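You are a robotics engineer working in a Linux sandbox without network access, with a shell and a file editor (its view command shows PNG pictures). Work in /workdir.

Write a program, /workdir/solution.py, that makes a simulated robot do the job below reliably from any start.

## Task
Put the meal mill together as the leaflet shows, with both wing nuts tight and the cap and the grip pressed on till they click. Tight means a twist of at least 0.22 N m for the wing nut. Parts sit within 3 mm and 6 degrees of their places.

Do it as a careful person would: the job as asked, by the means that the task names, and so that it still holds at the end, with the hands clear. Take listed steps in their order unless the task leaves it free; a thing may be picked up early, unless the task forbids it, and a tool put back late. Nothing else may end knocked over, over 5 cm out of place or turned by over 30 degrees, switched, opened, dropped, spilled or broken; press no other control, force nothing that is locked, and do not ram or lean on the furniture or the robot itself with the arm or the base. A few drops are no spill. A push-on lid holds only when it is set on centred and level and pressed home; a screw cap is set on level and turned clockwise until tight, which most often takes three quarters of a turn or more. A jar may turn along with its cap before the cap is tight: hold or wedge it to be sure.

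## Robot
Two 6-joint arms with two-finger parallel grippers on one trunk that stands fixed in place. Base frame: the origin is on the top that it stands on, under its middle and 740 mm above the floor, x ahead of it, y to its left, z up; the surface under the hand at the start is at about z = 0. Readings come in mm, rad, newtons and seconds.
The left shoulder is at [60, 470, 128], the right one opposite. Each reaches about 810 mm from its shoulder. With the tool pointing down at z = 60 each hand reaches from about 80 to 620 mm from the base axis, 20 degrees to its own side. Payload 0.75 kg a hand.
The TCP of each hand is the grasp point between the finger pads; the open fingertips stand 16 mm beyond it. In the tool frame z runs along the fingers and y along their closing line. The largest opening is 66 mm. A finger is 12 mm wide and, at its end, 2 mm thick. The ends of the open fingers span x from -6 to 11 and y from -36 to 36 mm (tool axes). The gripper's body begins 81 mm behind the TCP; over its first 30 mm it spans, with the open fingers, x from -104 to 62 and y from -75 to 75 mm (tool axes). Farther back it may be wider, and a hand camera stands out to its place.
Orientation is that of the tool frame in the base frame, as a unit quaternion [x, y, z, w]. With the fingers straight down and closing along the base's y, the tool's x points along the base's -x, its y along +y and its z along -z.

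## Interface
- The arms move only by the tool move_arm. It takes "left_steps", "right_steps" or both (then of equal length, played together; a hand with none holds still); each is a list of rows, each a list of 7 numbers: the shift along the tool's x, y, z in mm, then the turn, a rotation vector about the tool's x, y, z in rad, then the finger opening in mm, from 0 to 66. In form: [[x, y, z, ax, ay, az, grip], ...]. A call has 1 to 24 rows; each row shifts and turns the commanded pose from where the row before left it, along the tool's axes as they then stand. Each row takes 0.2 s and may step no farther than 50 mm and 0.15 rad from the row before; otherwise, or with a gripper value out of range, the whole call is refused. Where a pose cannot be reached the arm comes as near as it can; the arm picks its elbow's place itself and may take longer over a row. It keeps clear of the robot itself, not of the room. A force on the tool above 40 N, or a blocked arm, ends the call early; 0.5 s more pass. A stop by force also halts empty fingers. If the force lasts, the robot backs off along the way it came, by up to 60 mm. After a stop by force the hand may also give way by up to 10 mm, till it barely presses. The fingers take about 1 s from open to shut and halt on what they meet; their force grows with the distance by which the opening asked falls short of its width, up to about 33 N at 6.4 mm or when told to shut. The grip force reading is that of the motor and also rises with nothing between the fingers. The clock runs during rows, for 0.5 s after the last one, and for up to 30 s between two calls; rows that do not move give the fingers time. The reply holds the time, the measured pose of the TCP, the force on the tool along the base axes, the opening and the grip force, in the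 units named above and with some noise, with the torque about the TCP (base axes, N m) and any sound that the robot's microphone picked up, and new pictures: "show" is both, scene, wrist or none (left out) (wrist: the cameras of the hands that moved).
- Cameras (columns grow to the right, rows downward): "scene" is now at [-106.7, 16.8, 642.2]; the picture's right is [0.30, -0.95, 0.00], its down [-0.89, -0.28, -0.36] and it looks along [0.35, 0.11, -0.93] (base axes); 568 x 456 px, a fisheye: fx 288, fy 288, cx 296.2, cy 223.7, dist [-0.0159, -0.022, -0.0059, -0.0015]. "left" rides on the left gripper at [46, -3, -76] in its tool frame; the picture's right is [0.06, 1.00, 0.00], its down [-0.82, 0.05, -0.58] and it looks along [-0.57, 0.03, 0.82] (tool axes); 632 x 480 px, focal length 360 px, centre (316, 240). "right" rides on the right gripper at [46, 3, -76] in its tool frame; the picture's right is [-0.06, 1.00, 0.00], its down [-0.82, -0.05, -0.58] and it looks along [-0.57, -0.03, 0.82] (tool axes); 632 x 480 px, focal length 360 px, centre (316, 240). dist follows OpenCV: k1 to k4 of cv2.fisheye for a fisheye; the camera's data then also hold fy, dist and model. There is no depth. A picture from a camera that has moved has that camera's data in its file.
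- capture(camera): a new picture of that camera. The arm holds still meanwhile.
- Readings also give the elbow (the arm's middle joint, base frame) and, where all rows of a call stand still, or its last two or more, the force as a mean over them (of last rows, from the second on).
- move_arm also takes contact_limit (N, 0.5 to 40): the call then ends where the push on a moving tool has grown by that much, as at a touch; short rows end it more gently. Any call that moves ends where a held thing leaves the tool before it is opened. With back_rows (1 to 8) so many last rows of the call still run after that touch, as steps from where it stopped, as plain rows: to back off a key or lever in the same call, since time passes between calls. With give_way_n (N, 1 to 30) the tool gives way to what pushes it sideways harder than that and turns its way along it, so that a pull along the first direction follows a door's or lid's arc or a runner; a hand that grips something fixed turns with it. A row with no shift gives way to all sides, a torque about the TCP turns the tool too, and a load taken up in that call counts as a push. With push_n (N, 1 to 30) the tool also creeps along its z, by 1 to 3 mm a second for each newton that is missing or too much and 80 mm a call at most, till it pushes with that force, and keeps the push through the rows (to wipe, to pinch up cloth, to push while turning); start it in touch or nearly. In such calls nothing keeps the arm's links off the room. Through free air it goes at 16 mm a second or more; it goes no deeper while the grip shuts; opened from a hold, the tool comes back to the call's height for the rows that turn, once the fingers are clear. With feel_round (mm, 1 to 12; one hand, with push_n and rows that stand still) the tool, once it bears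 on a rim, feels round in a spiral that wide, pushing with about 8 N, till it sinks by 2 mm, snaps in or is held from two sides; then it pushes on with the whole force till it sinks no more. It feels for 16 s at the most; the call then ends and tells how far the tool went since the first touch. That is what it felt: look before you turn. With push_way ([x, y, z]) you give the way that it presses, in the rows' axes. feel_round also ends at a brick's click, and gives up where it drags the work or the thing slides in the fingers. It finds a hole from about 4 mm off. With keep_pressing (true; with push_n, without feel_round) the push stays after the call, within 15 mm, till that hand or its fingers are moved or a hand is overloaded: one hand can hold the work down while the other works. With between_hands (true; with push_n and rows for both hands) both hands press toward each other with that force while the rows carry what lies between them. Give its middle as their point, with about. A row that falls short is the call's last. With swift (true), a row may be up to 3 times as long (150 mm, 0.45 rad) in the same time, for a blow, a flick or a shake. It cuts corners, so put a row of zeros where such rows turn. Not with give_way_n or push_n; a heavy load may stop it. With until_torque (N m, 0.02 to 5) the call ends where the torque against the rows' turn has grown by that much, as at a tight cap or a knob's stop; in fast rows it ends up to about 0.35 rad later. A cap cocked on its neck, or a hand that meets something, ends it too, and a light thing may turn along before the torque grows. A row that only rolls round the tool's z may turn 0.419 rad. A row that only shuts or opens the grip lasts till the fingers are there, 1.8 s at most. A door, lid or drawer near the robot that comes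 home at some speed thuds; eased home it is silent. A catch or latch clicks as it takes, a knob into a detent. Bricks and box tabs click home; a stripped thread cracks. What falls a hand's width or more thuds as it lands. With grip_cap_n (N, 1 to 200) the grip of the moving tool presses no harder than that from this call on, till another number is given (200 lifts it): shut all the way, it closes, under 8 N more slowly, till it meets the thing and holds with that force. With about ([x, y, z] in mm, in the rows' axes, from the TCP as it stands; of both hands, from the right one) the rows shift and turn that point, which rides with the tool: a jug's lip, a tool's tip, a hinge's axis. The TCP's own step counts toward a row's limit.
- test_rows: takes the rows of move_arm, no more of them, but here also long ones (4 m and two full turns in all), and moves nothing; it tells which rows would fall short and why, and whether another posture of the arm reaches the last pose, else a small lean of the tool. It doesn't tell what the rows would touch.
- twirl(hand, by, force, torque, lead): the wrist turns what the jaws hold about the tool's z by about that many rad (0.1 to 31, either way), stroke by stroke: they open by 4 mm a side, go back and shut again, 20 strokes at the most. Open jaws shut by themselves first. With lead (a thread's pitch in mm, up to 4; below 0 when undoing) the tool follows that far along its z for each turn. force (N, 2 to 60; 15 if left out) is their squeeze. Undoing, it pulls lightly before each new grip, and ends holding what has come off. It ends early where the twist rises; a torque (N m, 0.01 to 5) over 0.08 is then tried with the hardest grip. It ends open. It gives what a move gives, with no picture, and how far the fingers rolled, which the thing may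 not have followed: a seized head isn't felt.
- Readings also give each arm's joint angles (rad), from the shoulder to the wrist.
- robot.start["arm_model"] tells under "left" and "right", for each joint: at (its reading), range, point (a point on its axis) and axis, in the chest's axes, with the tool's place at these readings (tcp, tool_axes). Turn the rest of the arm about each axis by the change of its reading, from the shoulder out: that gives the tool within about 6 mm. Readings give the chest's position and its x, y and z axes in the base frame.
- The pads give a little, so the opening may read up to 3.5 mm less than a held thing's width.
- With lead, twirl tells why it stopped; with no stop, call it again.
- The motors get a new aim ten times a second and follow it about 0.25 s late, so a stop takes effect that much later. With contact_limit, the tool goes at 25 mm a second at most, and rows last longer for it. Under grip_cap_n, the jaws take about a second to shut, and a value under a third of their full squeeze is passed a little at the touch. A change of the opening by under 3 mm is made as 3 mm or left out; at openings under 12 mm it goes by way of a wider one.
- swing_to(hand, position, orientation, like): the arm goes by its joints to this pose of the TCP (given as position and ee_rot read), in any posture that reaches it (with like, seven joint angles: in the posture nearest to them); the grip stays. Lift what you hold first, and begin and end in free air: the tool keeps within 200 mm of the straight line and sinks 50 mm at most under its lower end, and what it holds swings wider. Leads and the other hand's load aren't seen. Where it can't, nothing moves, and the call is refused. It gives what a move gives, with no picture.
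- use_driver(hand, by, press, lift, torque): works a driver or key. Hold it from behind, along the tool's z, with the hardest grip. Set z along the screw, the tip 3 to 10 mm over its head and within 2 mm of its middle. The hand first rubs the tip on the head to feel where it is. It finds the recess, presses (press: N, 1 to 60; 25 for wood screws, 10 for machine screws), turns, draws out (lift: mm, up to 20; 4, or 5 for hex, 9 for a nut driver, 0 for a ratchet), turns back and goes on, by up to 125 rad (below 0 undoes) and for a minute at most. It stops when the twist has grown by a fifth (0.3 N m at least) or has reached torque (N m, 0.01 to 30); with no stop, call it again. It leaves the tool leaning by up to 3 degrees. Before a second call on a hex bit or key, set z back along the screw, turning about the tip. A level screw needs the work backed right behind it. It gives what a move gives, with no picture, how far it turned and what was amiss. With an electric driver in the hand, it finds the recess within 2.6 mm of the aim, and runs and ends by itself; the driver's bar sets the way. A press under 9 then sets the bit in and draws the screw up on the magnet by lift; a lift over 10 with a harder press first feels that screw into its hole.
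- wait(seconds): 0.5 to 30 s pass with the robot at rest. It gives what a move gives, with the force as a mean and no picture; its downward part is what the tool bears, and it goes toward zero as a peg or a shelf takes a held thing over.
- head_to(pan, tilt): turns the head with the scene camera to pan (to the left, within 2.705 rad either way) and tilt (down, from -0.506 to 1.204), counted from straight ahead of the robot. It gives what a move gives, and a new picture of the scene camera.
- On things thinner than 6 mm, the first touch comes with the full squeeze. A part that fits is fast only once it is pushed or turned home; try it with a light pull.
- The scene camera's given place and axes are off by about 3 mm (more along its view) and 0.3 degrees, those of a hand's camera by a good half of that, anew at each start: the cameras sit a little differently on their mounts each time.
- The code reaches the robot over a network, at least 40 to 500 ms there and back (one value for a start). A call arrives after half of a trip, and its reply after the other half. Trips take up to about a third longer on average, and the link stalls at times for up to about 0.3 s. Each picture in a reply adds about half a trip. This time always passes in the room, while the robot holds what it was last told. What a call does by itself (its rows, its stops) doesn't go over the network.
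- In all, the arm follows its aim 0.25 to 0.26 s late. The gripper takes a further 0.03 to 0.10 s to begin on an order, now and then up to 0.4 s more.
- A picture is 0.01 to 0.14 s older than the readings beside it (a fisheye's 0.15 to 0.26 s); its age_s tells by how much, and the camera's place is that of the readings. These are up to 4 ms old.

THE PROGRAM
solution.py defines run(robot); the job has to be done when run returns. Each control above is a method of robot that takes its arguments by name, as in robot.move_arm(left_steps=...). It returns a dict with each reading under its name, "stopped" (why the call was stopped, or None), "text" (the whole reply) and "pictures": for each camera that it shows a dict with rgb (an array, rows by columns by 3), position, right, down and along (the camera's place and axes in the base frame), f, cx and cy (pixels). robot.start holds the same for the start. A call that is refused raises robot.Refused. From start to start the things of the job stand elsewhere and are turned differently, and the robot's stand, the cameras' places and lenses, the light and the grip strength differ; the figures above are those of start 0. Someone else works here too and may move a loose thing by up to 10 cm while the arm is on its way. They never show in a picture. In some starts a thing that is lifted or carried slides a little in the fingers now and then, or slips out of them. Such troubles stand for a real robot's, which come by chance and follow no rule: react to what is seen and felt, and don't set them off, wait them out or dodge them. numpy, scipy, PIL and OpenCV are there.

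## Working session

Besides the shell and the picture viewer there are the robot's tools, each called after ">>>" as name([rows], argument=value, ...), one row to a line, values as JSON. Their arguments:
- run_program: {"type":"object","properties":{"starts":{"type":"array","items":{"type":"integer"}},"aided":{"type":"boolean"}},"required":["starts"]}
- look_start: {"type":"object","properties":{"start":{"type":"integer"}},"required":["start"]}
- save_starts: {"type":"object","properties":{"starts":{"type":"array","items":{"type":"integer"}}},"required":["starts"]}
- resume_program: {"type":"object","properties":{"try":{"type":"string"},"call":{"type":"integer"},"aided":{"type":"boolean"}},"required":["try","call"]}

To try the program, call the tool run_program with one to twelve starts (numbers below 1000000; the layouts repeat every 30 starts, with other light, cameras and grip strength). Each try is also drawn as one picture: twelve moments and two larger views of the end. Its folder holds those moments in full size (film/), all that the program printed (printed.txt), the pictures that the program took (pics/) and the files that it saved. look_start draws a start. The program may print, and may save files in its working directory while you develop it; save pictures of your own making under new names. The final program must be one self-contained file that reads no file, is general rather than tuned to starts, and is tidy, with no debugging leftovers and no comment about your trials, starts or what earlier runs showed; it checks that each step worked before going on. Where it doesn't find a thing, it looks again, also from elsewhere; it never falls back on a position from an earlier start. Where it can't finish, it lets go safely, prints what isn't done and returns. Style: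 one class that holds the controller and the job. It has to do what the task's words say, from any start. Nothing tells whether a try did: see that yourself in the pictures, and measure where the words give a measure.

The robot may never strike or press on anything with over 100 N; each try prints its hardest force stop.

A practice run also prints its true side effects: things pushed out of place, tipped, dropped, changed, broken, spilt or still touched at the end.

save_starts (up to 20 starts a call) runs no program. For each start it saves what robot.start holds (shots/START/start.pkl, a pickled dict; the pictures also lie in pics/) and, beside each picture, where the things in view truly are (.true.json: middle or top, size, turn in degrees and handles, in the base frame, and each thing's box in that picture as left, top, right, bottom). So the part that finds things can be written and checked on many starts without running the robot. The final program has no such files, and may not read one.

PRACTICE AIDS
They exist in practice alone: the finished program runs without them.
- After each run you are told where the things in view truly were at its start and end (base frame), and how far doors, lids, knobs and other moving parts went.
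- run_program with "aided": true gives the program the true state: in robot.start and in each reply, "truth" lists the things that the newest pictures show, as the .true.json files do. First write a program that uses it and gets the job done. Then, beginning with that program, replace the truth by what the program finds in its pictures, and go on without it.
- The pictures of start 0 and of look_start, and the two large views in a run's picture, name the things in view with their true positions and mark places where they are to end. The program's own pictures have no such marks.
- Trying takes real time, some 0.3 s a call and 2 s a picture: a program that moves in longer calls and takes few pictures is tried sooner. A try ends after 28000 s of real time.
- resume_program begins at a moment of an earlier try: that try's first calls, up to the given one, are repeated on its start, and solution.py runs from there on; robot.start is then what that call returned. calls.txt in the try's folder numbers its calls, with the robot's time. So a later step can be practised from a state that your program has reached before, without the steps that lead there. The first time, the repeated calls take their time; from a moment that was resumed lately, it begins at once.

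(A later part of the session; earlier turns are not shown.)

```bash
cd /workdir && cat src/g_work.py | head -520
```

```text
    # ---------------------------------------------------------------------- handling

    def track(self, hand):
        """Finds, in a picture by the hand's own camera, how its load lies in the fingers. Returns the view."""
        arm, tool, view = self.arms[hand], self.pose_at(hand), self.look(hand)
        load, sigma, pinch = arm.load, (1.5, 0.5, 1.5, 0.02, 0.06, 0.03), tool @ shift(3, 0, 9)
        load.pose = tool @ arm.held
        slid, screens = Record(**vars(load)), [joined(self.seated_parts())]
        improve([view], load, sigma, pinch, hops_for(load.kind, (0, 2.5), (2, 2.5), (4, 0.1)), screens)
        if load.fit < 0.6:
            starts = [pinch @ shift(z=z) @ ry(tilt) @ inv(pinch) @ slid.pose
                      for z in (-5, 0, 5) for tilt in np.linspace(-0.6, 0.6, 13)]
            locate([view], slid, starts, 8, (3, 3, 3, 0.05, 0.05, 0.05), level=False, keep=5)
            improve([view], slid, sigma, pinch, hops_for(load.kind, (4, 0.06)), screens)
            if slid.fit > load.fit + 0.06:
                load.pose, load.fit = slid.pose, slid.fit
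        arm.held = inv(tool) @ load.pose
        return view

    def check_hold(self, hand):
        """Looks how far the load has shifted in the fingers and, if that is much, notes its new place."""
        arm = self.arms[hand]
        held, kind = arm.held, arm.load.kind
        self.track(hand)
        moved = norm(placed(arm.held, kind.cloud) - placed(held, kind.cloud), axis=1).mean()
        self.report('   hold moved %.1f' % moved, arm.load, self.pose_at(hand) @ held)
        if moved < 2 + kind.radius / 50:
            arm.held, arm.load.pose = held, self.pose_at(hand) @ held

    def side_views(self, hand, target, count):
        """Pictures of the work by the other hand, from sides well apart and clear of this hand's later poses."""
        arm, views = self.arms[hand], []
        own = unit(target - (self.pose_at(hand) @ arm.lens)[:3, 3])
        keep_off = [self.arm_cloud(hand, q) for q in self.joints_for(hand, np.array(arm.later)) if joint_room(q) > -0.5]

        def cost_of(rays):
            alike = sum((unit(rays[:, :2]) @ unit(view.pose[:2, 2])) ** 2 for view in views)
            return (4 * alike + (unit(rays) @ own) ** 2 + norm(rays, axis=1) / 150 + abs(unit(rays)[:, 2])
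                    + self.random.uniform(0, 0.15, len(rays)))

        for _ in range(count):
            if self.face(OTHER[hand], target, 22, (180, 220, 270, 330), (8, 18, 30, 42), cost_of, keep_off, 90):
                views.append(self.look(OTHER[hand]))
        return views

    def seated_parts(self, *without):
        return [thing for thing in self.things if thing.seated and not any(thing is other for other in without)]

    def turning_parts(self):
        """What can turn and lean on the mill: the shaft, or later the crank, and then what rides on it."""
        names = ('crank', 'grip') if self.is_seated('crank') else ('shaft', 'cone burr', 'worm', 'setting ring')
        return [thing for name in names for thing in self.all_named(name) if thing.seated]

    def move_turning(self, pose):
        """Notes a new pose of the first turning part, for those on it too."""
        parts = self.turning_parts()
        change = pose @ inv(parts[0].pose)
        for part in parts:
            part.pose = change @ part.pose

    def right_turning(self):
        """Takes the shaft to stand in the middle of its bearing and of the bridge, and the crank to hang on it."""
        for first in self.turning_parts()[:1]:
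            foot = self.mill.pose @ STAGES[1].seat
            x, y, z = placed(inv(foot), self.named('bridge').pose[:3, 3]) if self.is_seated('bridge') else (0, 0, 1)
            pose = foot @ nudge([0, 0, 0, -y / z, x / z, 0]) @ rz(heading_of(inv(foot) @ first.pose))
            self.move_turning(pose @ CRANK_STAGE.seat @ DROOP if first.name == 'crank' else pose)

    def fit_turning(self, views, group, screens):
        """Fits the turning parts, joined as a group, to the views. Returns the freedom that they have."""
        if self.is_seated('crank'):
            pivot, sigma, kind = group.pose, (0.5, 0.5, 0.7, 0.03, 0.03, 0.1), KINDS['crank']
            hub = shift(*pivot[:3, 3])
            group.pose = max(hub @ rz(np.arange(-0.9, 0.91, 0.03)) @ inv(hub) @ pivot,
                             key=lambda pose: match(views, kind, pose, 5))
            pivot, hops = group.pose, hops_for(kind, (3, 0.04), (4, 0.03), (5, 0.025))
        else:
            lean = 0.004 if self.is_seated('bush') else 0.03
            headings = [np.arctan2(*view.pose[1::-1, 2]) for view in views[1:] or views]
            leans = (lean, lean if abs(np.sin(headings[0] - headings[-1])) > 0.4 else 0.0007)
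            pivot, sigma = shift(*placed(group.pose, (0, 0, 15))) @ rz(headings[0]), (0.1, 0.1, 0.5, *leans, 0.1)
            hops = hops_for(KINDS['shaft'], *((3 + i, size * leans[i]) for size in (1.5, 0.7) for i in (0, 1)))
        freedom = loose(group, sigma, pivot)
        improve(views, group, sigma, pivot, hops, screens)
        return freedom

    def sight(self, hand, focus, thing=None, sides=2):
        """Fits the cameras, the turning parts and one more thing to pictures of the mill near a point.

        The thing is the hand's load, or else a part that is given. Returns the views.
        """
        arm = self.arms[hand]
        arm.trim = np.eye(4)
        if thing is None:
            thing, sigma, views = arm.load, (2, 2, 2, 0.03, 0.03, 0.02), [self.track(hand)]
        else:
            sigma = (3, 3, 0.3, 0.003, 0.003, 0.02) if thing.name == 'pan' else (1, 1, 3, 0.02, 0.02, 0.1)
            views = [self.look(hand)]
        views += self.side_views(hand, focus, sides)
        self.right_turning()
        given, turning = views[0].pose, self.turning_parts()
        riding = any(thing is part for part in turning)
        groups = [joined(self.seated_parts(thing, *turning))]
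        groups += [joined([part for part in turning if part is not thing])] if turning else []
        freedoms = [loose(view, (1, 1, 1, 0.004, 0.004, 0.004), shift(*focus)) for view in views]
        refine(views, groups[:1], freedoms, (6, 4, 3, 2), [*groups[1:], thing], focus)
        if turning:
            freedoms.append(self.fit_turning(views, groups[1], [groups[0], *[thing] * (not riding)]))
            self.move_turning(groups[1].pose)
        if thing is arm.load:
            thing.pose = views[0].pose @ inv(given) @ thing.pose
        freedoms.append(loose(thing, sigma, shift(*middle_of(thing))))
        improve(views, thing, sigma, freedoms[-1].pivot, hops_for(thing.kind, (0, 2.5), (1, 2.5), (2, 2.5)), groups)
        freedoms = [loose(free.item, free.sigma, free.pivot, free.pivot @ free.rest) for free in freedoms]
        refine(views, [*groups, thing], freedoms, (9, 6, 4, 3, 2, 2), focus=focus)
        if turning:
            pose = thing.pose
            self.move_turning(groups[1].pose)
            thing.pose, turning[0].fit = pose, groups[1].fit
        tool = thing.pose @ inv(arm.held) if thing is arm.load else views[0].pose @ inv(arm.lens)
        arm.trim = inv(self.pose_at(hand)) @ tool
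        return views

    def grasp(self, thing, hand, grip):
        """Closes the hand, which stands before a part, on it. Returns whether it holds it."""
        arm, goal = self.arms[hand], thing.pose @ grip.pose
        self.straight(hand, goal @ shift(z=-12), 7)
        self.straight(hand, goal, 4)
        if self.error_from(hand, goal, goal[:3, 2]) > 1.5:
            self.settle(hand, goal, goal[:3, 2], tolerance=1.2, tries=2)
        self.report('grasp', Record(pose=self.pose_at(hand)), goal)
        self.open_to(hand, 0)
        if abs(arm.opening + 1.5 - grip.width) > 3 + grip.width / 8:
            self.report('bad width %.1f' % arm.opening, thing, thing.pose)
            self.release(hand, grip)
            return False
        arm.held = inv(self.pose_at(hand)) @ thing.pose
        arm.held[1, 3] = inv(grip.pose)[1, 3]
        arm.load, arm.width = thing, arm.opening
        return True

    def pick(self, thing, move):
        """Takes a part up from where it rests. Returns whether the hand holds it."""
        hand, grip, arm = move.hand, move.grip, self.arms[move.hand]
        thing.pose = thing.pose @ move.turn
        self.park(OTHER[hand])
        poses = [thing.pose @ grip.pose @ shift(z=-back) for back in (0, 20, 32, grip.run_up)]
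        openings = np.minimum(grip.width + np.array([32, 22, 14]), FULL_OPENING)
        gaps = [min(7, self.least_gap(hand, poses, self.fixtures([thing]), opening)) for opening in openings]
        arm.order = next(opening for opening, room in zip(openings, gaps) if room > gaps[-1] - 0.3)
        if not self.travel(hand, self.joints_for(hand, poses[-1])):
            return False
        self.straight(hand, poses[2])
        view, before = self.look(hand), thing.pose
        locate([view], thing, [before], 4, (1.5, 1.5, 0.7, 0.004, 0.004, 0.03), level=False)
        self.report('pre-grasp', thing, before)
        if thing.score < 0.25:
            thing.pose = before
            self.straight(hand, poses[-1])
            return False
        move.origin = thing.pose
        if not self.grasp(thing, hand, grip):
            return False
        self.straight(hand, shift(z=35) @ self.pose_at(hand), 6)
        before = thing.pose
        self.track(hand)
        self.report('in hand', thing, before)
        slid = norm(middle_of(thing) - placed(before, thing.kind.middle))
        if thing.fit < 0.48 + 0.12 * (slid > 7) - 0.07 * self.doubts[thing.name]:
            self.doubts[thing.name] += 1
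            self.lower(move, move.origin)
            return False
        return True

    def release(self, hand, grip):
        """Lets go and backs away."""
        self.arms[hand].load = None
        self.open_to(hand, grip.width + 9)
        self.straight(hand, self.pose_at(hand) @ shift(z=15 - grip.run_up))

    def lower(self, move, place):
        """Lowers the load, which is over a resting pose, till it touches down, and lets go of it."""
        hand, arm = move.hand, self.arms[move.hand]
        thing, goal, usual = arm.load, place @ inv(arm.held), place @ move.grip.pose
        if thing.fit < 0.5 or not self.least_gap(hand, [shift(z=2) @ goal], self.fixtures([thing]), arm.width):
            lowest = [placed(pose, thing.kind.mesh.corners)[:, 2].min() for pose in (place, usual @ arm.held)]
            goal = shift(z=np.clip(lowest[0] - lowest[1], 0, 15)) @ usual
        self.straight(hand, shift(z=10) @ goal, 7)
        self.straight(hand, shift(z=-0.5) @ goal, 3, touching=True)
        self.report('set down', thing, place)
        self.release(hand, move.grip)
        thing.pose = place

    def set_down(self, move, place):
        """Carries the load to a resting pose and leaves it there. Returns whether it got there."""
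        if not self.travel(move.hand, self.joints_for(move.hand, shift(z=40) @ place @ move.grip.pose)):
            return False
        self.track(move.hand)
        self.lower(move, place)
        return True

    def put_away(self, move):
        """Sets the load down at a free spot, or else where it came from."""
        hand, thing, grip = move.hand, self.arms[move.hand].load, move.grip
        turns, points = rz(np.arange(thing.kind.order) * 2 * pi / thing.kind.order), self.fixtures([thing])
        places = np.concatenate([[move.origin], *(place @ turns for place in self.free_places(thing))])
        costs = self.first_costs(hand, (places @ grip.pose)[None], [grip], (0, 0, 40))[0] + (places[:, 2, 2] < 0.9)
        chosen = (places[i] for i in np.argsort(costs)[:200] if i and costs[i] < np.inf
                  and self.table_cost(hand, thing.kind, places[i], grip, points) < 1
                  and self.allowed(hand, self.joints_for(hand, places[i] @ grip.pose), False))
        if not any(self.set_down(move, place) for place in (*islice(chosen, 3), move.origin)):
            raise RuntimeError(f'there is no way to put the {thing.name} down')

    # ----------------------------------------------------------------------- fitting

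    def before_seat(self, step, move, distance):
        """The pose of a part on its way, so far before its seat."""
        pose = self.seat_of(step) @ shift(*(-distance * step.seat[:3, :3].T @ step.way)) @ move.goal
        if step.name == 'bridge' and distance > 40:
            pose = shift(*(placed(self.named('shaft').pose, (0, 0, 196)) - self.mill.pose[:3, 3])[:2]) @ pose
        return pose

    def tool_for(self, step, move, distance):
        return self.before_seat(step, move, distance) @ inv(self.arms[move.hand].held)

    def ahead(self, step, move):
        """How far the load has still to go."""
        return (self.seat_of(step) - self.arms[move.hand].load.pose)[:3, 3] @ self.way_of(step)

    def advance(self, step, move, distance, stride):
        """Moves the load on along its way, a stride at a time, till it falls short. Returns whether it got there."""
        ahead = self.ahead(step, move)
        for target in np.linspace(ahead, distance, int(abs(ahead - distance) / stride) + 2)[1:]:
            self.straight(move.hand, self.tool_for(step, move, target), 2.5, touching=True, onward=True)
            if self.ahead(step, move) - target > 4.5:
                return False
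        return True

    def wiggle(self, step, move):
        """Presses the load lightly on what stops it, while it circles and turns a little."""
        hand, share = move.hand, np.linspace(0, 1, 24)
        sway = 1.4 * np.sin(pi * share) * [np.cos(6 * pi * share), np.sin(6 * pi * share)]
        poses = (self.before_seat(step, move, self.ahead(step, move) - 3.5) @ shift(*sway)
                 @ rz(step.slew * np.sin(2 * pi * share)) @ inv(self.arms[hand].held))
        path = self.joints_for(hand, poses)
        if joint_room(path).min() > -JOINT_SPARE:
            self.follow(hand, path, touching=True, onward=True)

    def astray(self, step, move):
        """How far the load's nose is beside its way."""
        offset = (self.arms[move.hand].load.pose - self.before_seat(step, move, self.ahead(step, move)))[:3]
        return norm(np.cross(offset @ np.append(step.nose, 1), self.way_of(step)))

    def has_room(self, step, move):
        """Whether the hand can get to the seat with the load as it lies in the fingers."""
        hand, arm = move.hand, self.arms[move.hand]
        tools = [self.tool_for(step, move, distance) for distance in (step.entry, step.gates[0], move.drop)]
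        path, points = self.joints_for(hand, np.array(tools)), self.fixtures([arm.load])
        return (joint_room(path).min() > -JOINT_SPARE
                and all(self.clearance(hand, q, points, arm.width, enough=2, laden=False) > -2 for q in path))

    def aim_at(self, step, move, gate):
        """Lines the load up, by sight, just before a gate. Returns whether that worked."""
        hand, way, arm = move.hand, self.way_of(step), self.arms[move.hand]
        for attempt in range(4):
            self.sight(hand, placed(self.before_seat(step, move, gate), step.nose))
            self.report('sighted', arm.load, self.before_seat(step, move, gate + 4))
            if gate != step.gates[0]:
                self.lead_shaft()
            if not self.has_room(step, move):
                return False
            fit = min(arm.load.fit, self.named('crank').fit if step.base == 'crank' else 1)
            error = self.error_from(hand, self.tool_for(step, move, self.ahead(step, move)))
            sure = error < 3 + attempt / 2 and fit > 0.5 - 0.08 * attempt
            miss = self.settle(hand, self.tool_for(step, move, gate + (4 if sure else 7)), way, 4.0)
            self.report('settled %.2f' % miss, arm.load, self.before_seat(step, move, gate + 4))
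            if sure:
                return True
        return False

    def lead_shaft(self):
        """Takes it that the part which is threaded on the loose shaft leads it upright."""
        if not self.is_seated('bush'):
            self.right_turning()

    def pass_gate(self, step, move, gate):
        """Leads the load through a gate, and from the last one on to its seat. Returns whether it got there."""
        hand, load, last = move.hand, self.arms[move.hand].load, gate == step.gates[-1]
        past = move.drop + step.click if last else gate - 9
        for attempt in range(4):
            if gate != step.gates[0] and not attempt:
                self.advance(step, move, gate + 3, 14)
            elif not self.aim_at(step, move, gate):
                break
            for wiggles in range(2):
                if wiggles:
                    self.wiggle(step, move)
                if self.advance(step, move, max(gate - 9, past), 5) and past < gate - 9:
                    self.advance(step, move, past - step.beyond, 10)
                self.check_hold(hand)
                short = self.ahead(step, move) - past
                self.report('gate %d/%d short %.1f' % (gate, wiggles, short), load, self.before_seat(step, move, gate))
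                if short < -5.5 or self.astray(step, move) > 6 or load.fit < 0.25:
                    break
                if short < (4 if past < gate - 9 else 3):
                    self.lead_shaft()
                    return True
            back = max(8, gate + 6 - self.ahead(step, move))
            self.straight(hand, shift(*(-back * self.way_of(step))) @ self.pose_at(hand), 3, touching=True)
        return False

    def seat_error(self, step, move, thing, sides):
        """Finds a part that was let go on the mill. Returns how far it stands off its seat."""
        sigma, screens = (1, 1, 3, 0.02, 0.02, 0.1), self.seated_parts()
        thing.pose = self.before_seat(step, move, 0) @ step.rest
        views = self.sight(move.hand, middle_of(thing), thing, sides)
        best = thing.fit + 0.08, thing.fit, thing.pose
        for distance in range(0, int(step.gates[0]) + 8, 6) if thing.fit < 0.62 else ():
            thing.pose = self.before_seat(step, move, distance) @ step.rest
            if thing.kind.order in (2, 4) and thing.name != 'bridge':
                best_turn(views, thing)
            refine(views, [thing], [loose(thing, sigma)], (9, 5, 3, 2), screens)
            best = max(best, (thing.fit, thing.fit, thing.pose), key=lambda trial: trial[0])
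        _, thing.fit, thing.pose = best
        home = self.before_seat(step, move, 0) @ step.rest
        self.report('let go', thing, home)
        return max((home - thing.pose)[:3, 3] @ self.way_of(step), 25 * norm(np.cross(home[:3, 2], thing.pose[:3, 2])))

    def recover(self, thing):
        """Looks on the table for a part that was lost. Returns whether it is found."""
        self.forget(thing)
        for everywhere in (False, True, False, True):
            self.search(thing.name, everywhere)
            for other in self.all_named(thing.name):
                if not (other.seated or other.sure):
                    self.inspect(other)
            if thing.name not in self.missing():
                return True
        return False

    def insert(self, step, move):
        """Brings the load to its seat and lets go of it there. Returns whether it sits there."""
        hand, arm = move.hand, self.arms[move.hand]
        thing, first = arm.load, step.gates[0]
        entry = shift(z=30 * step.way[0]) @ self.tool_for(step, move, step.entry)
        if not (self.has_room(step, move) and self.travel(hand, self.joints_for(hand, entry))):
            return False
        self.straight(hand, self.tool_for(step, move, step.entry))
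        arm.later = [self.tool_for(step, move, distance) @ shift(z=-back)
                     for distance, back in ((step.entry, 0), (first, 0), (0, 0), (0, move.grip.run_up - 15))]
        if step.entry > first + 40:
            self.sight(hand, middle_of(thing), sides=1)
            self.report('entry', thing, self.before_seat(step, move, step.entry))
        self.straight(hand, self.tool_for(step, move, first + 11), 5)
        for _ in range(3):
            gates = [gate for gate in step.gates if gate < self.ahead(step, move) + 3] or step.gates[-1:]
            try:
                if not (all(self.pass_gate(step, move, gate) for gate in gates) or step.click and self.clicked):
                    break
                if step.click:
                    self.push_home(hand, middle_of(thing), self.way_of(step), step.click + 6)
            except InterruptedError as slip:
                print(slip)
            self.release(hand, move.grip)
            for sides in (1, 2):
                error = self.seat_error(step, move, thing, sides)
                if thing.fit > 0.55:
                    break
            home = error < max(2.2, move.drop - 1) + step.click
            if step.click and self.clicked:
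                thing.fit, home = 1.0, True
            if thing.fit < 0.45 and self.recover(thing):
                return False
            if thing.fit < 0.45:
                if thing.fit < 0.25 or not home:
                    raise RuntimeError(f'the {thing.name} is lost')
                thing.pose = self.before_seat(step, move, 0) @ step.rest
                self.things.append(thing)
            if home:
                thing.seated = True
                return True
            self.open_to(hand, move.grip.width + 12)
            if not self.grasp(thing, hand, move.grip):
                return False
        self.straight(hand, self.tool_for(step, move, step.entry), 5, touching=True)
        self.straight(hand, entry)
        return False

    # --------------------------------------------------------------------- fastening

    def stand_over(self, thing, height, opening, tip=0.0):
        """Brings the fingertips, as upright as can be, to a height on the axis of a part on the mill.

        The point of the fingertips that is meant lies at x = tip. Returns the hand that stands there, or None.
        """
        point = placed(thing.pose, (0, 0, height))
        for lean, hand in product(range(0, 41, 2), sorted(SIDE, key=lambda hand: norm(SHOULDER[hand] - point))):
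            axes = pointing(np.arctan2(*(point - SHOULDER[hand])[1::-1]), radians(lean)) @ shift(-tip, 0, -16)
            poses = shift(*point) @ shift(z=np.array([0, 32])) @ axes
            if joint_room(self.joints_for(hand, poses)).min() > 0.04:
                break
        else:
            return None
        self.park(OTHER[hand])
        self.arms[hand].order = FULL_OPENING
        if not self.travel(hand, self.joints_for(hand, poses[1])):
            return None
        self.arms[hand].later = [pose @ rz(roll) for pose in poses for roll in np.linspace(-2.8, 2.8, 9)]
        self.sight(hand, point, thing)
        self.open_to(hand, opening)
        goal = shift(*placed(thing.pose, (0, 0, height))) @ axes
        miss = self.settle(hand, goal, tolerance=0.8)
        self.report('over lean %d miss %.1f' % (lean, miss), Record(pose=self.pose_at(hand)), goal)
        if miss > 2.5:
            self.stand_back(hand)
            return None
        return hand

    def stand_back(self, hand):
        self.straight(hand, shift(z=32) @ self.pose_at(hand))
        self.open_to(hand, FULL_OPENING)

    def rolled(self, hand):
        """The angle of the last joint, clockwise from above."""
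        return SIDE[hand] * self.arms[hand].joints[5]

    def roll(self, hand, angle, pace=0.14, **options):
        """Turns the last joint alone to an angle. Returns whether it got there."""
        arm = self.arms[hand]
        first, goal = np.append(arm.stance[:5], arm.goal[5]), np.append(arm.stance[:5], SIDE[hand] * angle)
        path = np.linspace(first, goal, int(abs(goal - first).max() / pace) + 2)[1:]
        return self.follow(hand, path, touching=True, onward=True, **options)

    def twist(self, hand):
        """The torque with which the work resists a clockwise turn."""
        return -np.dot(self.reply[hand + '_moment'], forward(hand, self.arms[hand].joints)[:3, 2])

    def find_wings(self, hand, nut):
        """Finds how a nut under the hand is turned. Returns the roll at which the fingers fit between its wings."""
        seen = Record(**vars(nut))
        locate([self.look(hand)], seen, nut.pose @ rz(np.arange(0, pi, 0.15)), 3, (1, 1, 1.5, 0.01, 0.01, 0.1),
               level=False)
        self.report('wings', seen, nut.pose)
        if seen.fit > 0.35:
            nut.pose = nut.pose @ rz(heading_of(inv(nut.pose) @ seen.pose))
        x, y = (inv(self.pose_at(hand)) @ nut.pose)[:2, 1]
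        return (self.rolled(hand) + np.arctan2(y, x) + ROLL_RANGE) % pi - ROLL_RANGE

    def stroke(self, hand):
        """Rolls the hand on, in small steps where the twist rises. Returns the twists that were felt in those."""
        twists = []
        for _ in range(3):
            if self.roll(hand, ROLL_RANGE - 0.1, 0.07, until_torque=0.16):
                break
            for angle in np.arange(self.rolled(hand), ROLL_RANGE, 0.025)[:24]:
                self.roll(hand, angle)
                twists.append(self.twist(hand))
                if is_tight(twists):
                    return twists
        return twists

    def tighten(self, nut):
        """Runs a wing nut down its post, with the fingers as a fork between its wings. Returns whether it is tight."""
        bottom, twists = self.named('bridge').pose[2, 3] + 10, []
        hand = self.stand_over(nut, bottom + 10.5 - nut.pose[2, 3], 50)
        if not hand:
            return False
        arm = self.arms[hand]
        arm.stance = arm.goal
        for _ in range(22):
            first = self.find_wings(hand, nut)
            self.roll(hand, first)
            self.open_to(hand, 22)
            if arm.opening < 25:
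                twists += self.stroke(hand)
                turn = max(0.0, self.rolled(hand) - first - 0.73)
                nut.pose = nut.pose @ rz(-turn)
                nut.pose[2, 3] = max(bottom, nut.pose[2, 3] - THREAD_PITCH * turn / (2 * pi))
                self.report('stroke %.2f..%.2f twist %.2f %s' % (first, self.rolled(hand), self.twist(hand), np.round(twists, 2)), nut, nut.pose)
                self.roll(hand, self.rolled(hand) - 0.3)
            self.open_to(hand, 50)
            self.peek(hand, nut)
            if is_tight(twists):
                break
        self.stand_back(hand)
        views = self.sight(hand, middle_of(nut), nut, 1)
        locate(views, nut, nut.pose @ rz(np.arange(0, pi, 0.15)), 4, (0.5, 0.5, 3, 0.02, 0.02, 0.1), level=False)
        self.report('nut %.1f over its bottom' % (nut.pose[2, 3] - bottom), nut, nut.pose)
        return is_tight(twists) and nut.pose[2, 3] < bottom + 2.5

    def push_home(self, hand, point, way, travel):
        """Pushes along way with a point of the hand, harder step by step, till there is a click.

        The joints are aimed off by as much as they give under each force, so that the push is a
        straight one. It ends where the hand has gone farther than travel.
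        """
        arm, start = self.arms[hand], self.pose_at(hand)
        force = felt = depth = 0.0
        while not self.clicked and force < 60 and depth < travel:
            force += 3.0 if felt < 35 else 12.0
            joints = self.joints_for(hand, shift(*(depth * way)) @ start)
            give = bending(hand, joints + arm.offsets, point + depth * way, force * way)
            if np.isnan(give).any():
                break
            moved = self.send(hand, [forward(hand, joints + arm.lag + give + JOINT_FRICTION * (give / 0.01).clip(-1, 1))])
            felt, depth = -np.dot(self.reply[hand + '_wrist_force'], way), (self.pose_at(hand) - start)[:3, 3] @ way
            self.report('push %.0f %s' % (force, np.round(self.reply[hand + '_wrist_force'])), Record(pose=self.pose_at(hand)), start)
            if not moved or norm(np.cross((self.pose_at(hand) - start)[:3, 3], way)) > 7:
                break
        arm.way = np.zeros(6)
        self.follow(hand, [arm.joints] * 2, touching=True)

    def press(self, step, thing):
        """Pushes on the top of a part with the closed fingers. Returns whether it has clicked."""
        top = thing.kind.mesh.corners[:, 2].max()
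        hand = self.stand_over(thing, top + 3, 0, 7.5)
        if hand:
            way = self.way_of(step)
            self.straight(hand, shift(*(4 * way)) @ self.pose_at(hand), 2, touching=True, onward=True)
```

```bash
cd /workdir && sed -n 520,700p src/g_work.py; cat src/d_job.py
```

```text
            self.straight(hand, shift(*(4 * way)) @ self.pose_at(hand), 2, touching=True, onward=True)
            self.push_home(hand, placed(thing.pose, (0, 0, top)), way, step.click + 6)
            self.stand_back(hand)
            self.seat_error(step, Record(hand=hand, goal=np.eye(4)), thing, 1)
            self.peek(hand, thing)
        return self.clicked

    def square_crank(self):
        """Turns the crank by its grip till it lies along the bridge, as in the leaflet."""
        grip, axis = self.named('grip'), self.mill.pose
        for _ in range(3):
            hand = abs(placed(inv(axis), middle_of(grip))[0]) > 2.5 and self.stand_over(grip, 40, 48, 3.6)
            if not hand:
                break
            x, y, _ = placed(inv(axis), middle_of(grip))
            turns = axis @ rz(np.linspace(0, np.arctan2(-x, -y), int(abs(x) / 2) + 2)) @ inv(axis)
            path = self.joints_for(hand, turns @ self.pose_at(hand))
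            if joint_room(path).min() > -JOINT_SPARE:
                self.open_to(hand, 0)
                self.follow(hand, path, touching=True, onward=True)
                self.open_to(hand, 48)
                self.move_turning(turns[-1] @ self.named('crank').pose)
            self.stand_back(hand)
            self.sight(hand, middle_of(grip), grip, 1)
            self.report('squared from %.1f to %.1f' % (x, placed(inv(axis), middle_of(grip))[0]), grip, grip.pose)

    # ----------------------------------------------------------------------- the job

    def fetch(self, step):
        """A loose part for a stage, just seen from near."""
        side, searches = np.sign(step.seat[1, 3]), 0
        for _ in range(9):
            spare = [thing for thing in self.all_named(step.name) if not thing.seated]
            if not spare:
                self.search(step.name, searches % 2 == 1)
                searches += 1
                continue
            thing = max(spare, key=lambda thing: side * thing.pose[1, 3])
            if self.inspect(thing):
                return thing
        raise RuntimeError(f'the {step.name} is not to be found')

    def handle(self, thing, step=None, depth=0):
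        """Makes one move with a part, or with one that is in its way.

        Returns whether the part has come to its seat or, without a stage, to a free spot.
        """
        move = self.plan(thing, step)
        if move is None:
            blocker = self.blocker(thing, step) if depth < 2 else None
            if blocker is not None and self.inspect(blocker):
                self.handle(blocker, None, depth + 1)
            return False
        arm = self.arms[move.hand]
        arm.move = move
        try:
            if self.pick(thing, move):
                if self.insert(step, move) if move.final else self.set_down(move, move.goal):
                    return move.final or not step
                if arm.load is not None:
                    self.put_away(move)
            self.failures.append((move.hand, id(move.grip)))
        except InterruptedError as slip:
            print(slip)
            self.stand_back(move.hand)
            self.recover(thing)
        return False

    def make_room(self):
        """Moves the parts that are in the way to free spots."""
        for _ in range(10):
            misplaced = self.misplaced()
            if not misplaced:
                break
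            thing = misplaced[self.random.integers(len(misplaced))]
            if self.inspect(thing):
                self.handle(thing)
            elif thing.name in self.missing():
                self.search(thing.name, False)

    def fit_part(self, step):
        """Does one stage of the leaflet, or raises a RuntimeError."""
        self.clicked = False
        for _ in range(16):
            thing = self.fetch(step)
            if self.handle(thing, step):
                break
        else:
            raise RuntimeError(f'the {step.name} does not go into its place')
        if step.name == 'wing nut' and not any(self.tighten(thing) for _ in range(3)):
            raise RuntimeError('the wing nut does not get tight')
        if step.click and not (self.clicked or any(self.press(step, thing) for _ in range(3))):
            raise RuntimeError(f'the {step.name} does not click')

    def prepare(self):
        """Calibrates the arms and finds all things."""
        if not self.find_mill():
            raise RuntimeError('the mill is not in sight')
        for hand in SIDE:
            self.park(hand)
        self.find_clutter()
        self.find(self.survey(self.calibrate()), ['block', 'board', *self.missing()])
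        if self.missing():
            self.search(None, True)

    def clear_hands(self):
        """Puts down what a hand still holds, and takes both arms away from the mill."""
        for hand, arm in self.arms.items():
            with suppress(RuntimeError, InterruptedError, self.robot.Refused):
                if arm.load is not None:
                    self.put_away(arm.move)
                self.park(hand)

    def run(self):
        """Does the job, or as much of it as can be done in order."""
        to_do = list(STAGES)
        try:
            self.prepare()
            self.make_room()
            while to_do:
                self.fit_part(to_do[0])
                del to_do[0]
            self.square_crank()
            print('The meal mill is put together.')
        except (RuntimeError, ValueError, self.robot.Refused) as trouble:
            print(f'Stopped: {trouble}. Not done:', ', '.join(step.name for step in to_do) or 'setting the crank straight')
        if self.mill:
            self.clear_hands()


def run(robot):
    Assembler(robot).run()


# --------------------------------------------------------------------------- the job

DOWN = np.array([0.0, 0.0, -1.0])
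ROOM_HIGH = np.array([395.0, 740.0, 2000.0])
WORK_AREA = np.array(list(product(range(-320, 321, 40), range(-500, 501, 40), [10])), float)
SHELVES = {'mill': (74, 84, 8.0), 'block': (35, 55, 26.0), 'board': (50, 50, 12.0), 'rest': (28, 51, 12.0)}
SLACK = 1.0
THREAD_PITCH = 1.25
ROLL_RANGE = 2.8
DROOP = shift(12) @ ry(radians(6.5)) @ shift(-12)


def stage(name, base, seat, gates, entry=None, way=DOWN, drop=2.0, order=None, nose=(0, 0, 0), click=0.0, slew=0.0,
          beyond=0.0, rest=np.eye(4)):
    """One part's place in the frame of its base, and the way in.

    Gates are the distances before the seat at which its nose has to find a close fit, and
    entry is where it is still clear of everything. Where it sticks, it is turned to and fro
    by slew. It may be let go drop mm before the seat, or is led against a stop by aiming
    beyond it, or has to be pressed for its last click mm. Once let go, it moves by rest.
    """
    return Record(name=name, base=base, seat=seat, gates=gates, entry=entry or gates[0] + 24, way=np.array(way),
                  drop=drop, order=order or KINDS[name].order, nose=nose, click=click, slew=slew, beyond=beyond,
                  rest=rest)


STAGES = [
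    stage('pan', 'mill', shift(-18.5, 0, 8.5) @ rz(-pi / 2), (89,), 104, (1.0, 0, 0), 0, nose=(0, 45, 34), beyond=6),
    stage('shaft', 'mill', shift(z=52), (22,), 57, nose=(0, 0, 38)),
    stage('cone burr', 'shaft', shift(z=28), (168, 138, 68), drop=20, slew=0.2),
    stage('worm', 'shaft', shift(z=62), (134, 104, 34), drop=12, slew=0.2),
    stage('ring burr', 'mill', shift(z=80) @ rz(pi / 2), (15,), 195, drop=6, slew=0.06),
    stage('hopper', 'mill', shift(z=99), (50, 10), 176, nose=(0, 0, 66), slew=0.02),
    stage('spacer', 'mill', shift(0, POST, 164.7), (43.5,)),
    stage('spacer', 'mill', shift(0, -POST, 164.7), (43.5,)),
    stage('bridge', 'mill', shift(z=184.7), (63.5, 23.5), slew=0.02),
    stage('bush', 'shaft', shift(z=132.7), (63.5, 33.5, 10)),
    stage('wing nut', 'mill', shift(0, POST, 202.5), (5.5,), 30, drop=0.5, order=ROUND),
    stage('wing nut', 'mill', shift(0, -POST, 202.5), (5.5,), 30, drop=0.5, order=ROUND),
    stage('setting ring', 'shaft', shift(z=154.7), (41.5, 11.5)),
    stage('crank', 'shaft', shift(z=168.7), (27.5, 14.5), slew=0.14, rest=DROOP),
    stage('grip', 'crank', shift(CRANK_ARM, 0, 14), (31,), drop=0, click=5),
    stage('cap', 'shaft', shift(z=184), (12,), drop=0, click=4),
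]
CRANK_STAGE = STAGES[-3]


def is_tight(twists):
    """Whether the twists read in small steps, in N m, show a tight nut. Some 0.1 N m of each is the wrist's friction."""
    return max(twists, default=0) > 0.5 or sum(twist > 0.38 for twist in twists) > 16


class Assembler:
    """Controls both arms and does the job."""

    def __init__(self, robot):
        self.robot = robot
        self.random = np.random.default_rng(0)
        self.things = []
        self.sightings = []
        self.misses = []
        self.failures = []
        self.doubts = Counter()
        self.clicked = False
        self.table_colour = {}
        self.mill = None
        self.floor = 215.0
        self.arms = {}
        for hand in SIDE:
            read = reading_pose(robot.start, hand)
            lens = inv(read) @ camera_pose(robot.start['pictures'][hand])
            self.arms[hand] = Record(
                given_lens=lens, lens=lens, base=np.eye(4), offsets=np.zeros(6), mount=np.eye(4), trim=np.eye(4),
                aim=read, known=False, joints=backward(hand, read), goal=None, stance=None, way=np.zeros(6), lag=np.zeros(6), order=FULL_OPENING,
                opening=robot.start[hand + '_opening'], load=None, held=None, width=0.0, view=None, later=[], move=None,
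                rest=backward(hand, shift(250, -450 * SIDE[hand], 330) @ pointing(0.3 * SIDE[hand], 0)))

    # ------------------------------------------------------------------------ moving

    def pose_at(self, hand, joints=None):
        """The true pose of the tool at these joint readings, or at the present ones."""
        arm = self.arms[hand]
        joints = arm.joints if joints is None else joints
        return arm.base @ forward(hand, joints + arm.offsets) @ arm.mount @ arm.trim

    def joints_for(self, hand, pose):
        arm = self.arms[hand]
        return backward(hand, inv(arm.base) @ pose @ inv(arm.mount @ arm.trim)) - arm.offsets

    def listen(self, reply):
        self.clicked |= any(word in (reply.get('heard') or '') for word in ('click', 'snap'))
        return reply

    def note(self, reply):
        """Takes in the readings of a reply."""
        self.reply = self.listen(reply)
        for hand, arm in self.arms.items():
            joints = backward(hand, reading_pose(reply, hand))
            arm.joints = np.where(np.isnan(joints), arm.joints, joints)
            arm.opening = reply[hand + '_opening']
            if arm.load is not None:
                arm.load.pose = self.pose_at(hand) @ arm.held

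    def send(self, hand, aims, **options):
        """Commands a row for each aim. Returns whether all of them were carried out."""
        arm, poses = self.arms[hand], [self.arms[hand].aim]
        for aim in aims:
            step = step_of(inv(poses[-1]) @ aim)
            poses += list(between(poses[-1], aim, int(max(norm(step[:3]) / 49, norm(step[3:]) / 0.148)) + 1))
        for first in range(0, len(poses) - 1, 24):
            batch = np.array(poses[first:first + 25])
            rows = [[*step, float(arm.order)] for step in step_of(inv(batch[:-1]) @ batch[1:]).tolist()]
            reply = self.robot.move_arm(**{hand + '_steps': rows}, **options)
            self.note(reply)
            short = reply['stopped'] or 'as far as the arm can' in reply['text']
            arm.aim = reading_pose(reply, hand) if reply['stopped'] else batch[-1]
            arm.known = arm.known and not short
            if arm.load is not None and ('left the tool' in reply['text'] or arm.opening < arm.width / 2 - 2):
                name, arm.load = arm.load.name, None
                raise InterruptedError(f'the {name} has slipped out of the {hand} hand')
            if short:
                return False
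        return True

    def regain(self, hand):
        """Makes the arm's commanded pose a known one, by a swing to where it stands."""
        arm = self.arms[hand]
        arm.lag, arm.way = arm.lag.clip(-0.015, 0.015), np.zeros(6)
        joints = np.clip(arm.joints + arm.lag, JOINT_LOW - JOINT_SPARE, JOINT_HIGH + JOINT_SPARE)
        aim = forward(hand, joints)
        with suppress(self.robot.Refused):
            self.note(self.robot.swing_to(hand=hand, position=aim[:3, 3].tolist(), like=np.insert(joints, 2, 0).tolist(),
                                          orientation=Rotation.from_matrix(aim[:3, :3]).as_quat().tolist()))
            arm.aim, arm.known = aim, True

    def follow(self, hand, path, touching=False, onward=False, **options):
        """Leads the joints along a path, allowing for their sag and for their friction.

        An onward path begins where the last one was to end, so a push is kept up.
        """
        arm, aims = self.arms[hand], []
        last, run = arm.goal if onward else arm.joints, np.zeros(6)
        for joints in path:
            change, last = joints - last, joints
            arm.way = np.clip(arm.way + change / 0.002, -1, 1)
            run = np.where(run * change < 0, 0, run) + change
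            aims.append(joints + arm.lag + JOINT_FRICTION * arm.way)
        aims = np.clip(aims, JOINT_LOW - JOINT_SPARE - 0.02, JOINT_HIGH + JOINT_SPARE)
        done = self.send(hand, forward(hand, aims), **options)
        arm.goal = last if done else arm.joints
        if done and not touching:
            arm.lag = np.clip(arm.lag + 0.8 * (abs(run) > 0.005) * (last - arm.joints), -0.04, 0.04)
        return done

    def straight(self, hand, pose, pace=10.0, **options):
        """Moves the tool along a straight line, by about pace mm a row."""
        start = self.pose_at(hand, self.arms[hand].goal if options.get('onward') else None)
        step = step_of(inv(start) @ pose)
        count = int(max(norm(step[:3]), 200 * norm(step[3:])) / pace) + 1
        path = self.joints_for(hand, between(start, pose, count))
        path = path[np.cumsum(joint_room(path) < -JOINT_SPARE) == 0]
        return len(path) > 0 and self.follow(hand, path, **options) and len(path) == count

    def error_from(self, hand, pose, way=DOWN):
        """How far the tool is from a pose; an error along way counts half."""
        error = step_of(inv(pose) @ self.pose_at(hand))
        offset = pose[:3, :3] @ error[:3]
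        return max(norm(np.cross(offset, way)), abs(offset @ way) / 2, norm(error[3:]) * 45)

    def settle(self, hand, pose, way=DOWN, back=7.0, tolerance=0.6, tries=5):
        """Brings the tool exactly to a pose, with all joints arriving as if it went on along way."""
        goal = self.joints_for(hand, pose)
        before = self.joints_for(hand, shift(*(-back * way)) @ pose)
        if min(joint_room(goal), joint_room(before)) < -JOINT_SPARE:
            return np.inf
        before -= 0.007 * np.where(goal > before, 1, -1)
        arm, error = self.arms[hand], np.inf
        for _ in range(tries):
            lead, lag, last = int(norm((before - arm.joints) * JOINT_LEVER) / 15) + 2, arm.lag, error
            self.follow(hand, [*np.linspace(arm.joints, before, lead)[1:], before, *np.linspace(before, goal, 6)[1:]])
            error = self.error_from(hand, pose, way)
            if error > max(2.5, 0.8 * last):
                arm.lag = lag
                break
            if error < tolerance:
                break
        return error

    def open_to(self, hand, opening, **options):
        arm = self.arms[hand]
        arm.order = float(np.clip(opening, 0, FULL_OPENING))
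        self.send(hand, [arm.aim] * 2, **options)

    def fixtures(self, without=()):
        """Points on all that stands still."""
        clouds = [placed(t.pose, t.kind.cloud) for t in self.things if not any(t is w for w in without)]
        return np.concatenate([*clouds, FEET_CLOUD]).astype(np.float32)

    def arm_rods(self, hand, joints):
        elbow, wrist, _ = (frame[:3, 3] for frame in links(hand, joints + self.arms[hand].offsets))
        return rod(elbow, wrist, 36), rod(SHOULDER[hand], elbow, 45)

    def arm_cloud(self, hand, joints):
        rods = [loft.reshape(-1, 3) for loft in self.arm_rods(hand, joints)]
        return np.concatenate([placed(self.pose_at(hand, joints), HAND_CLOUD), *rods]).astype(np.float32)

    def arm_mesh(self, hand):
        arm, tool = self.arms[hand], self.pose_at(hand)
        return solid(*(placed(tool, loft) for loft in (*fingers(arm.opening, 1.5), *HAND_BODY)),
                     *(loft[[0, -1]] for loft in self.arm_rods(hand, arm.joints)))

    def obstacles(self, hand):
        """Points on all that this hand could hit."""
        other = OTHER[hand]
        return np.r_[self.fixtures([self.arms[hand].load]), self.arm_cloud(other, self.arms[other].joints)]

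    def clearance(self, hand, joints, points, opening=None, floor=0.0, enough=40.0, laden=True):
        """The least gap between the arm, at these joints, and the points, the table or the walls."""
        arm = self.arms[hand]
        opening = arm.order if opening is None else opening
        elbow, wrist, tool = links(hand, joints + arm.offsets)
        elbow, wrist, tool = elbow[:3, 3], wrist[:3, 3], arm.base @ tool @ arm.mount
        corners = HAND_CORNERS + np.outer(HAND_CORNERS[:, 2] > -60, (0, opening / 2, 0)) * np.sign(HAND_CORNERS)
        corners = placed(tool, corners)
        laden = laden and arm.load is not None
        if laden:
            load = box_corners(arm.load.kind.mesh.corners)
            corners = np.r_[corners, placed(tool @ arm.held, load)]
        reach = np.r_[corners, [wrist, elbow]] - self.mill.pose[:3, 3]
        gaps = [enough, corners[:, 2].min() - max(floor, self.floor), (ROOM_HIGH - reach).min()]
        near = within(points, corners.min(0) - enough, corners.max(0) + enough)
        if laden:
            inside = placed(inv(tool @ arm.held), near)
            gaps.append(np.maximum(load.min(0) - inside, inside - load.max(0)).max(1).min(initial=enough))
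        near = ((near - tool[:3, 3]) @ tool[:3, :3]).astype(np.float32)
        gaps.append(gap(within(near, (-107 - enough, -999, -999), (68 + enough, 999, enough - 64)), BODY_PLANES) - 2)
        near[:, 1] = abs(near[:, 1]) - opening / 2
        gaps.append(gap(within(near, np.array([-27, 0, -75]) - enough, np.array([27, 24, 16]) + enough), FINGER_PLANES))
        for start, end, radius in ((wrist, elbow, 40), (elbow, 0.6 * elbow + 0.4 * SHOULDER[hand], 44)):
            near = within(points, np.minimum(start, end) - radius - enough, np.maximum(start, end) + radius + enough)
            near = near - start
            share = np.clip(near @ (end - start) / norm(end - start) ** 2, 0, 1)
            gaps.append(norm(near - share[:, None] * (end - start), axis=1).min(initial=99) - radius)
        return min(gaps)

    def allowed(self, hand, joints, ask=True):
        """Whether the robot lets the hand come this near to the foot of its own arm."""
        pose = forward(hand, joints + (0, -0.01, 0.02, 0, 0, 0))
        if norm((placed(pose, HAND_CLOUD) - SHOULDER[hand])[:, :2], axis=1).min() > 135:
            return True
        row = [*step_of(inv(self.arms[hand].aim) @ pose).tolist(), 40.0]
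        return ask and 'body' not in self.robot.test_rows(**{hand + '_steps': [row]})['text']

    def route(self, hand, goal, margin):
        """Joint positions by which the arm gets to goal without touching anything, if there are any."""
        arm, points = self.arms[hand], self.obstacles(hand)
        ends = np.array([arm.joints, goal])
        end_gaps = np.array([self.clearance(hand, q, points, enough=margin + 3) for q in ends])
        end_spots = forward(hand, ends)[:, :3, 3]

        def free(joints):
            away = norm(end_spots - forward(hand, joints)[:3, 3], axis=1)
            need = min(margin, (end_gaps - 3 + 0.12 * away).min())
            return self.clearance(hand, joints, points, enough=margin) >= need

        nodes = [arm.rest]
        for end in ends:
            pose = self.pose_at(hand, end)
            nodes += [self.joints_for(hand, shift(z=rise) @ pose @ shift(z=-back))
                      for rise, back in ((25, 0), (60, 0), (130, 0), (0, 40), (40, 70))]
            nodes += [end - (0, lift, bend, 0, 0, 0)
                      for lift, bend in ((0.15, 0), (0.35, 0), (0.7, 0), (0.6, -0.4), (0.2, 0.5))]
        for extra in (0, 25, 60, 120):
            mixes = self.random.uniform(size=(extra, 6))
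            nodes += list(ends[0] * mixes + ends[1] * (1 - mixes) - (0, 0.4, 0, 0, 0, 0)
                          + self.random.normal(size=(extra, 6)) * 0.35)
            nodes = [q for q in nodes if joint_room(q) > 0 and free(q)]
            graph = np.array([*ends, *nodes])
            lengths = norm((graph[:, None] - graph) * JOINT_LEVER, axis=2) + 30
            tested = set()
            while True:
                total, before = dijkstra(lengths, indices=1, return_predecessors=True)
                if np.isinf(total[0]):
                    break
                chain = [0]
                while chain[-1] != 1:
                    chain.append(before[chain[-1]])
                for a, b in zip(chain, chain[1:]):
                    if (a, b) not in tested:
                        tested.add((a, b))
                        steps = np.linspace(graph[a], graph[b], int(lengths[a, b] / 20) + 2)[1:-1]
                        if not all(free(q) for q in self.random.permutation(steps)):
                            lengths[a, b] = lengths[b, a] = 0
                            break
                else:
                    return list(graph[chain])
        return []

    def travel(self, hand, goal, margin=25.0):
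        """Takes the arm through free air to the joint position goal."""
        if joint_room(goal) < -JOINT_SPARE:
            return False
        if not self.arms[hand].known:
            self.regain(hand)
        route = self.route(hand, goal, margin) or self.route(hand, goal, margin / 2.5)
        path = []
        for first, last in zip(route, route[1:]):
            count = int(norm((last - first) * JOINT_LEVER) / 32) + 3
            path += [first + (last - first) * (1 - np.cos(pi * (i + 1) / count)) / 2 for i in range(count)]
        self.arms[hand].trim = np.eye(4)
        return bool(path) and self.follow(hand, path)

    def park(self, hand):
        arm = self.arms[hand]
        if abs(arm.joints - arm.rest).max() > 0.1:
            self.travel(hand, arm.rest)
```

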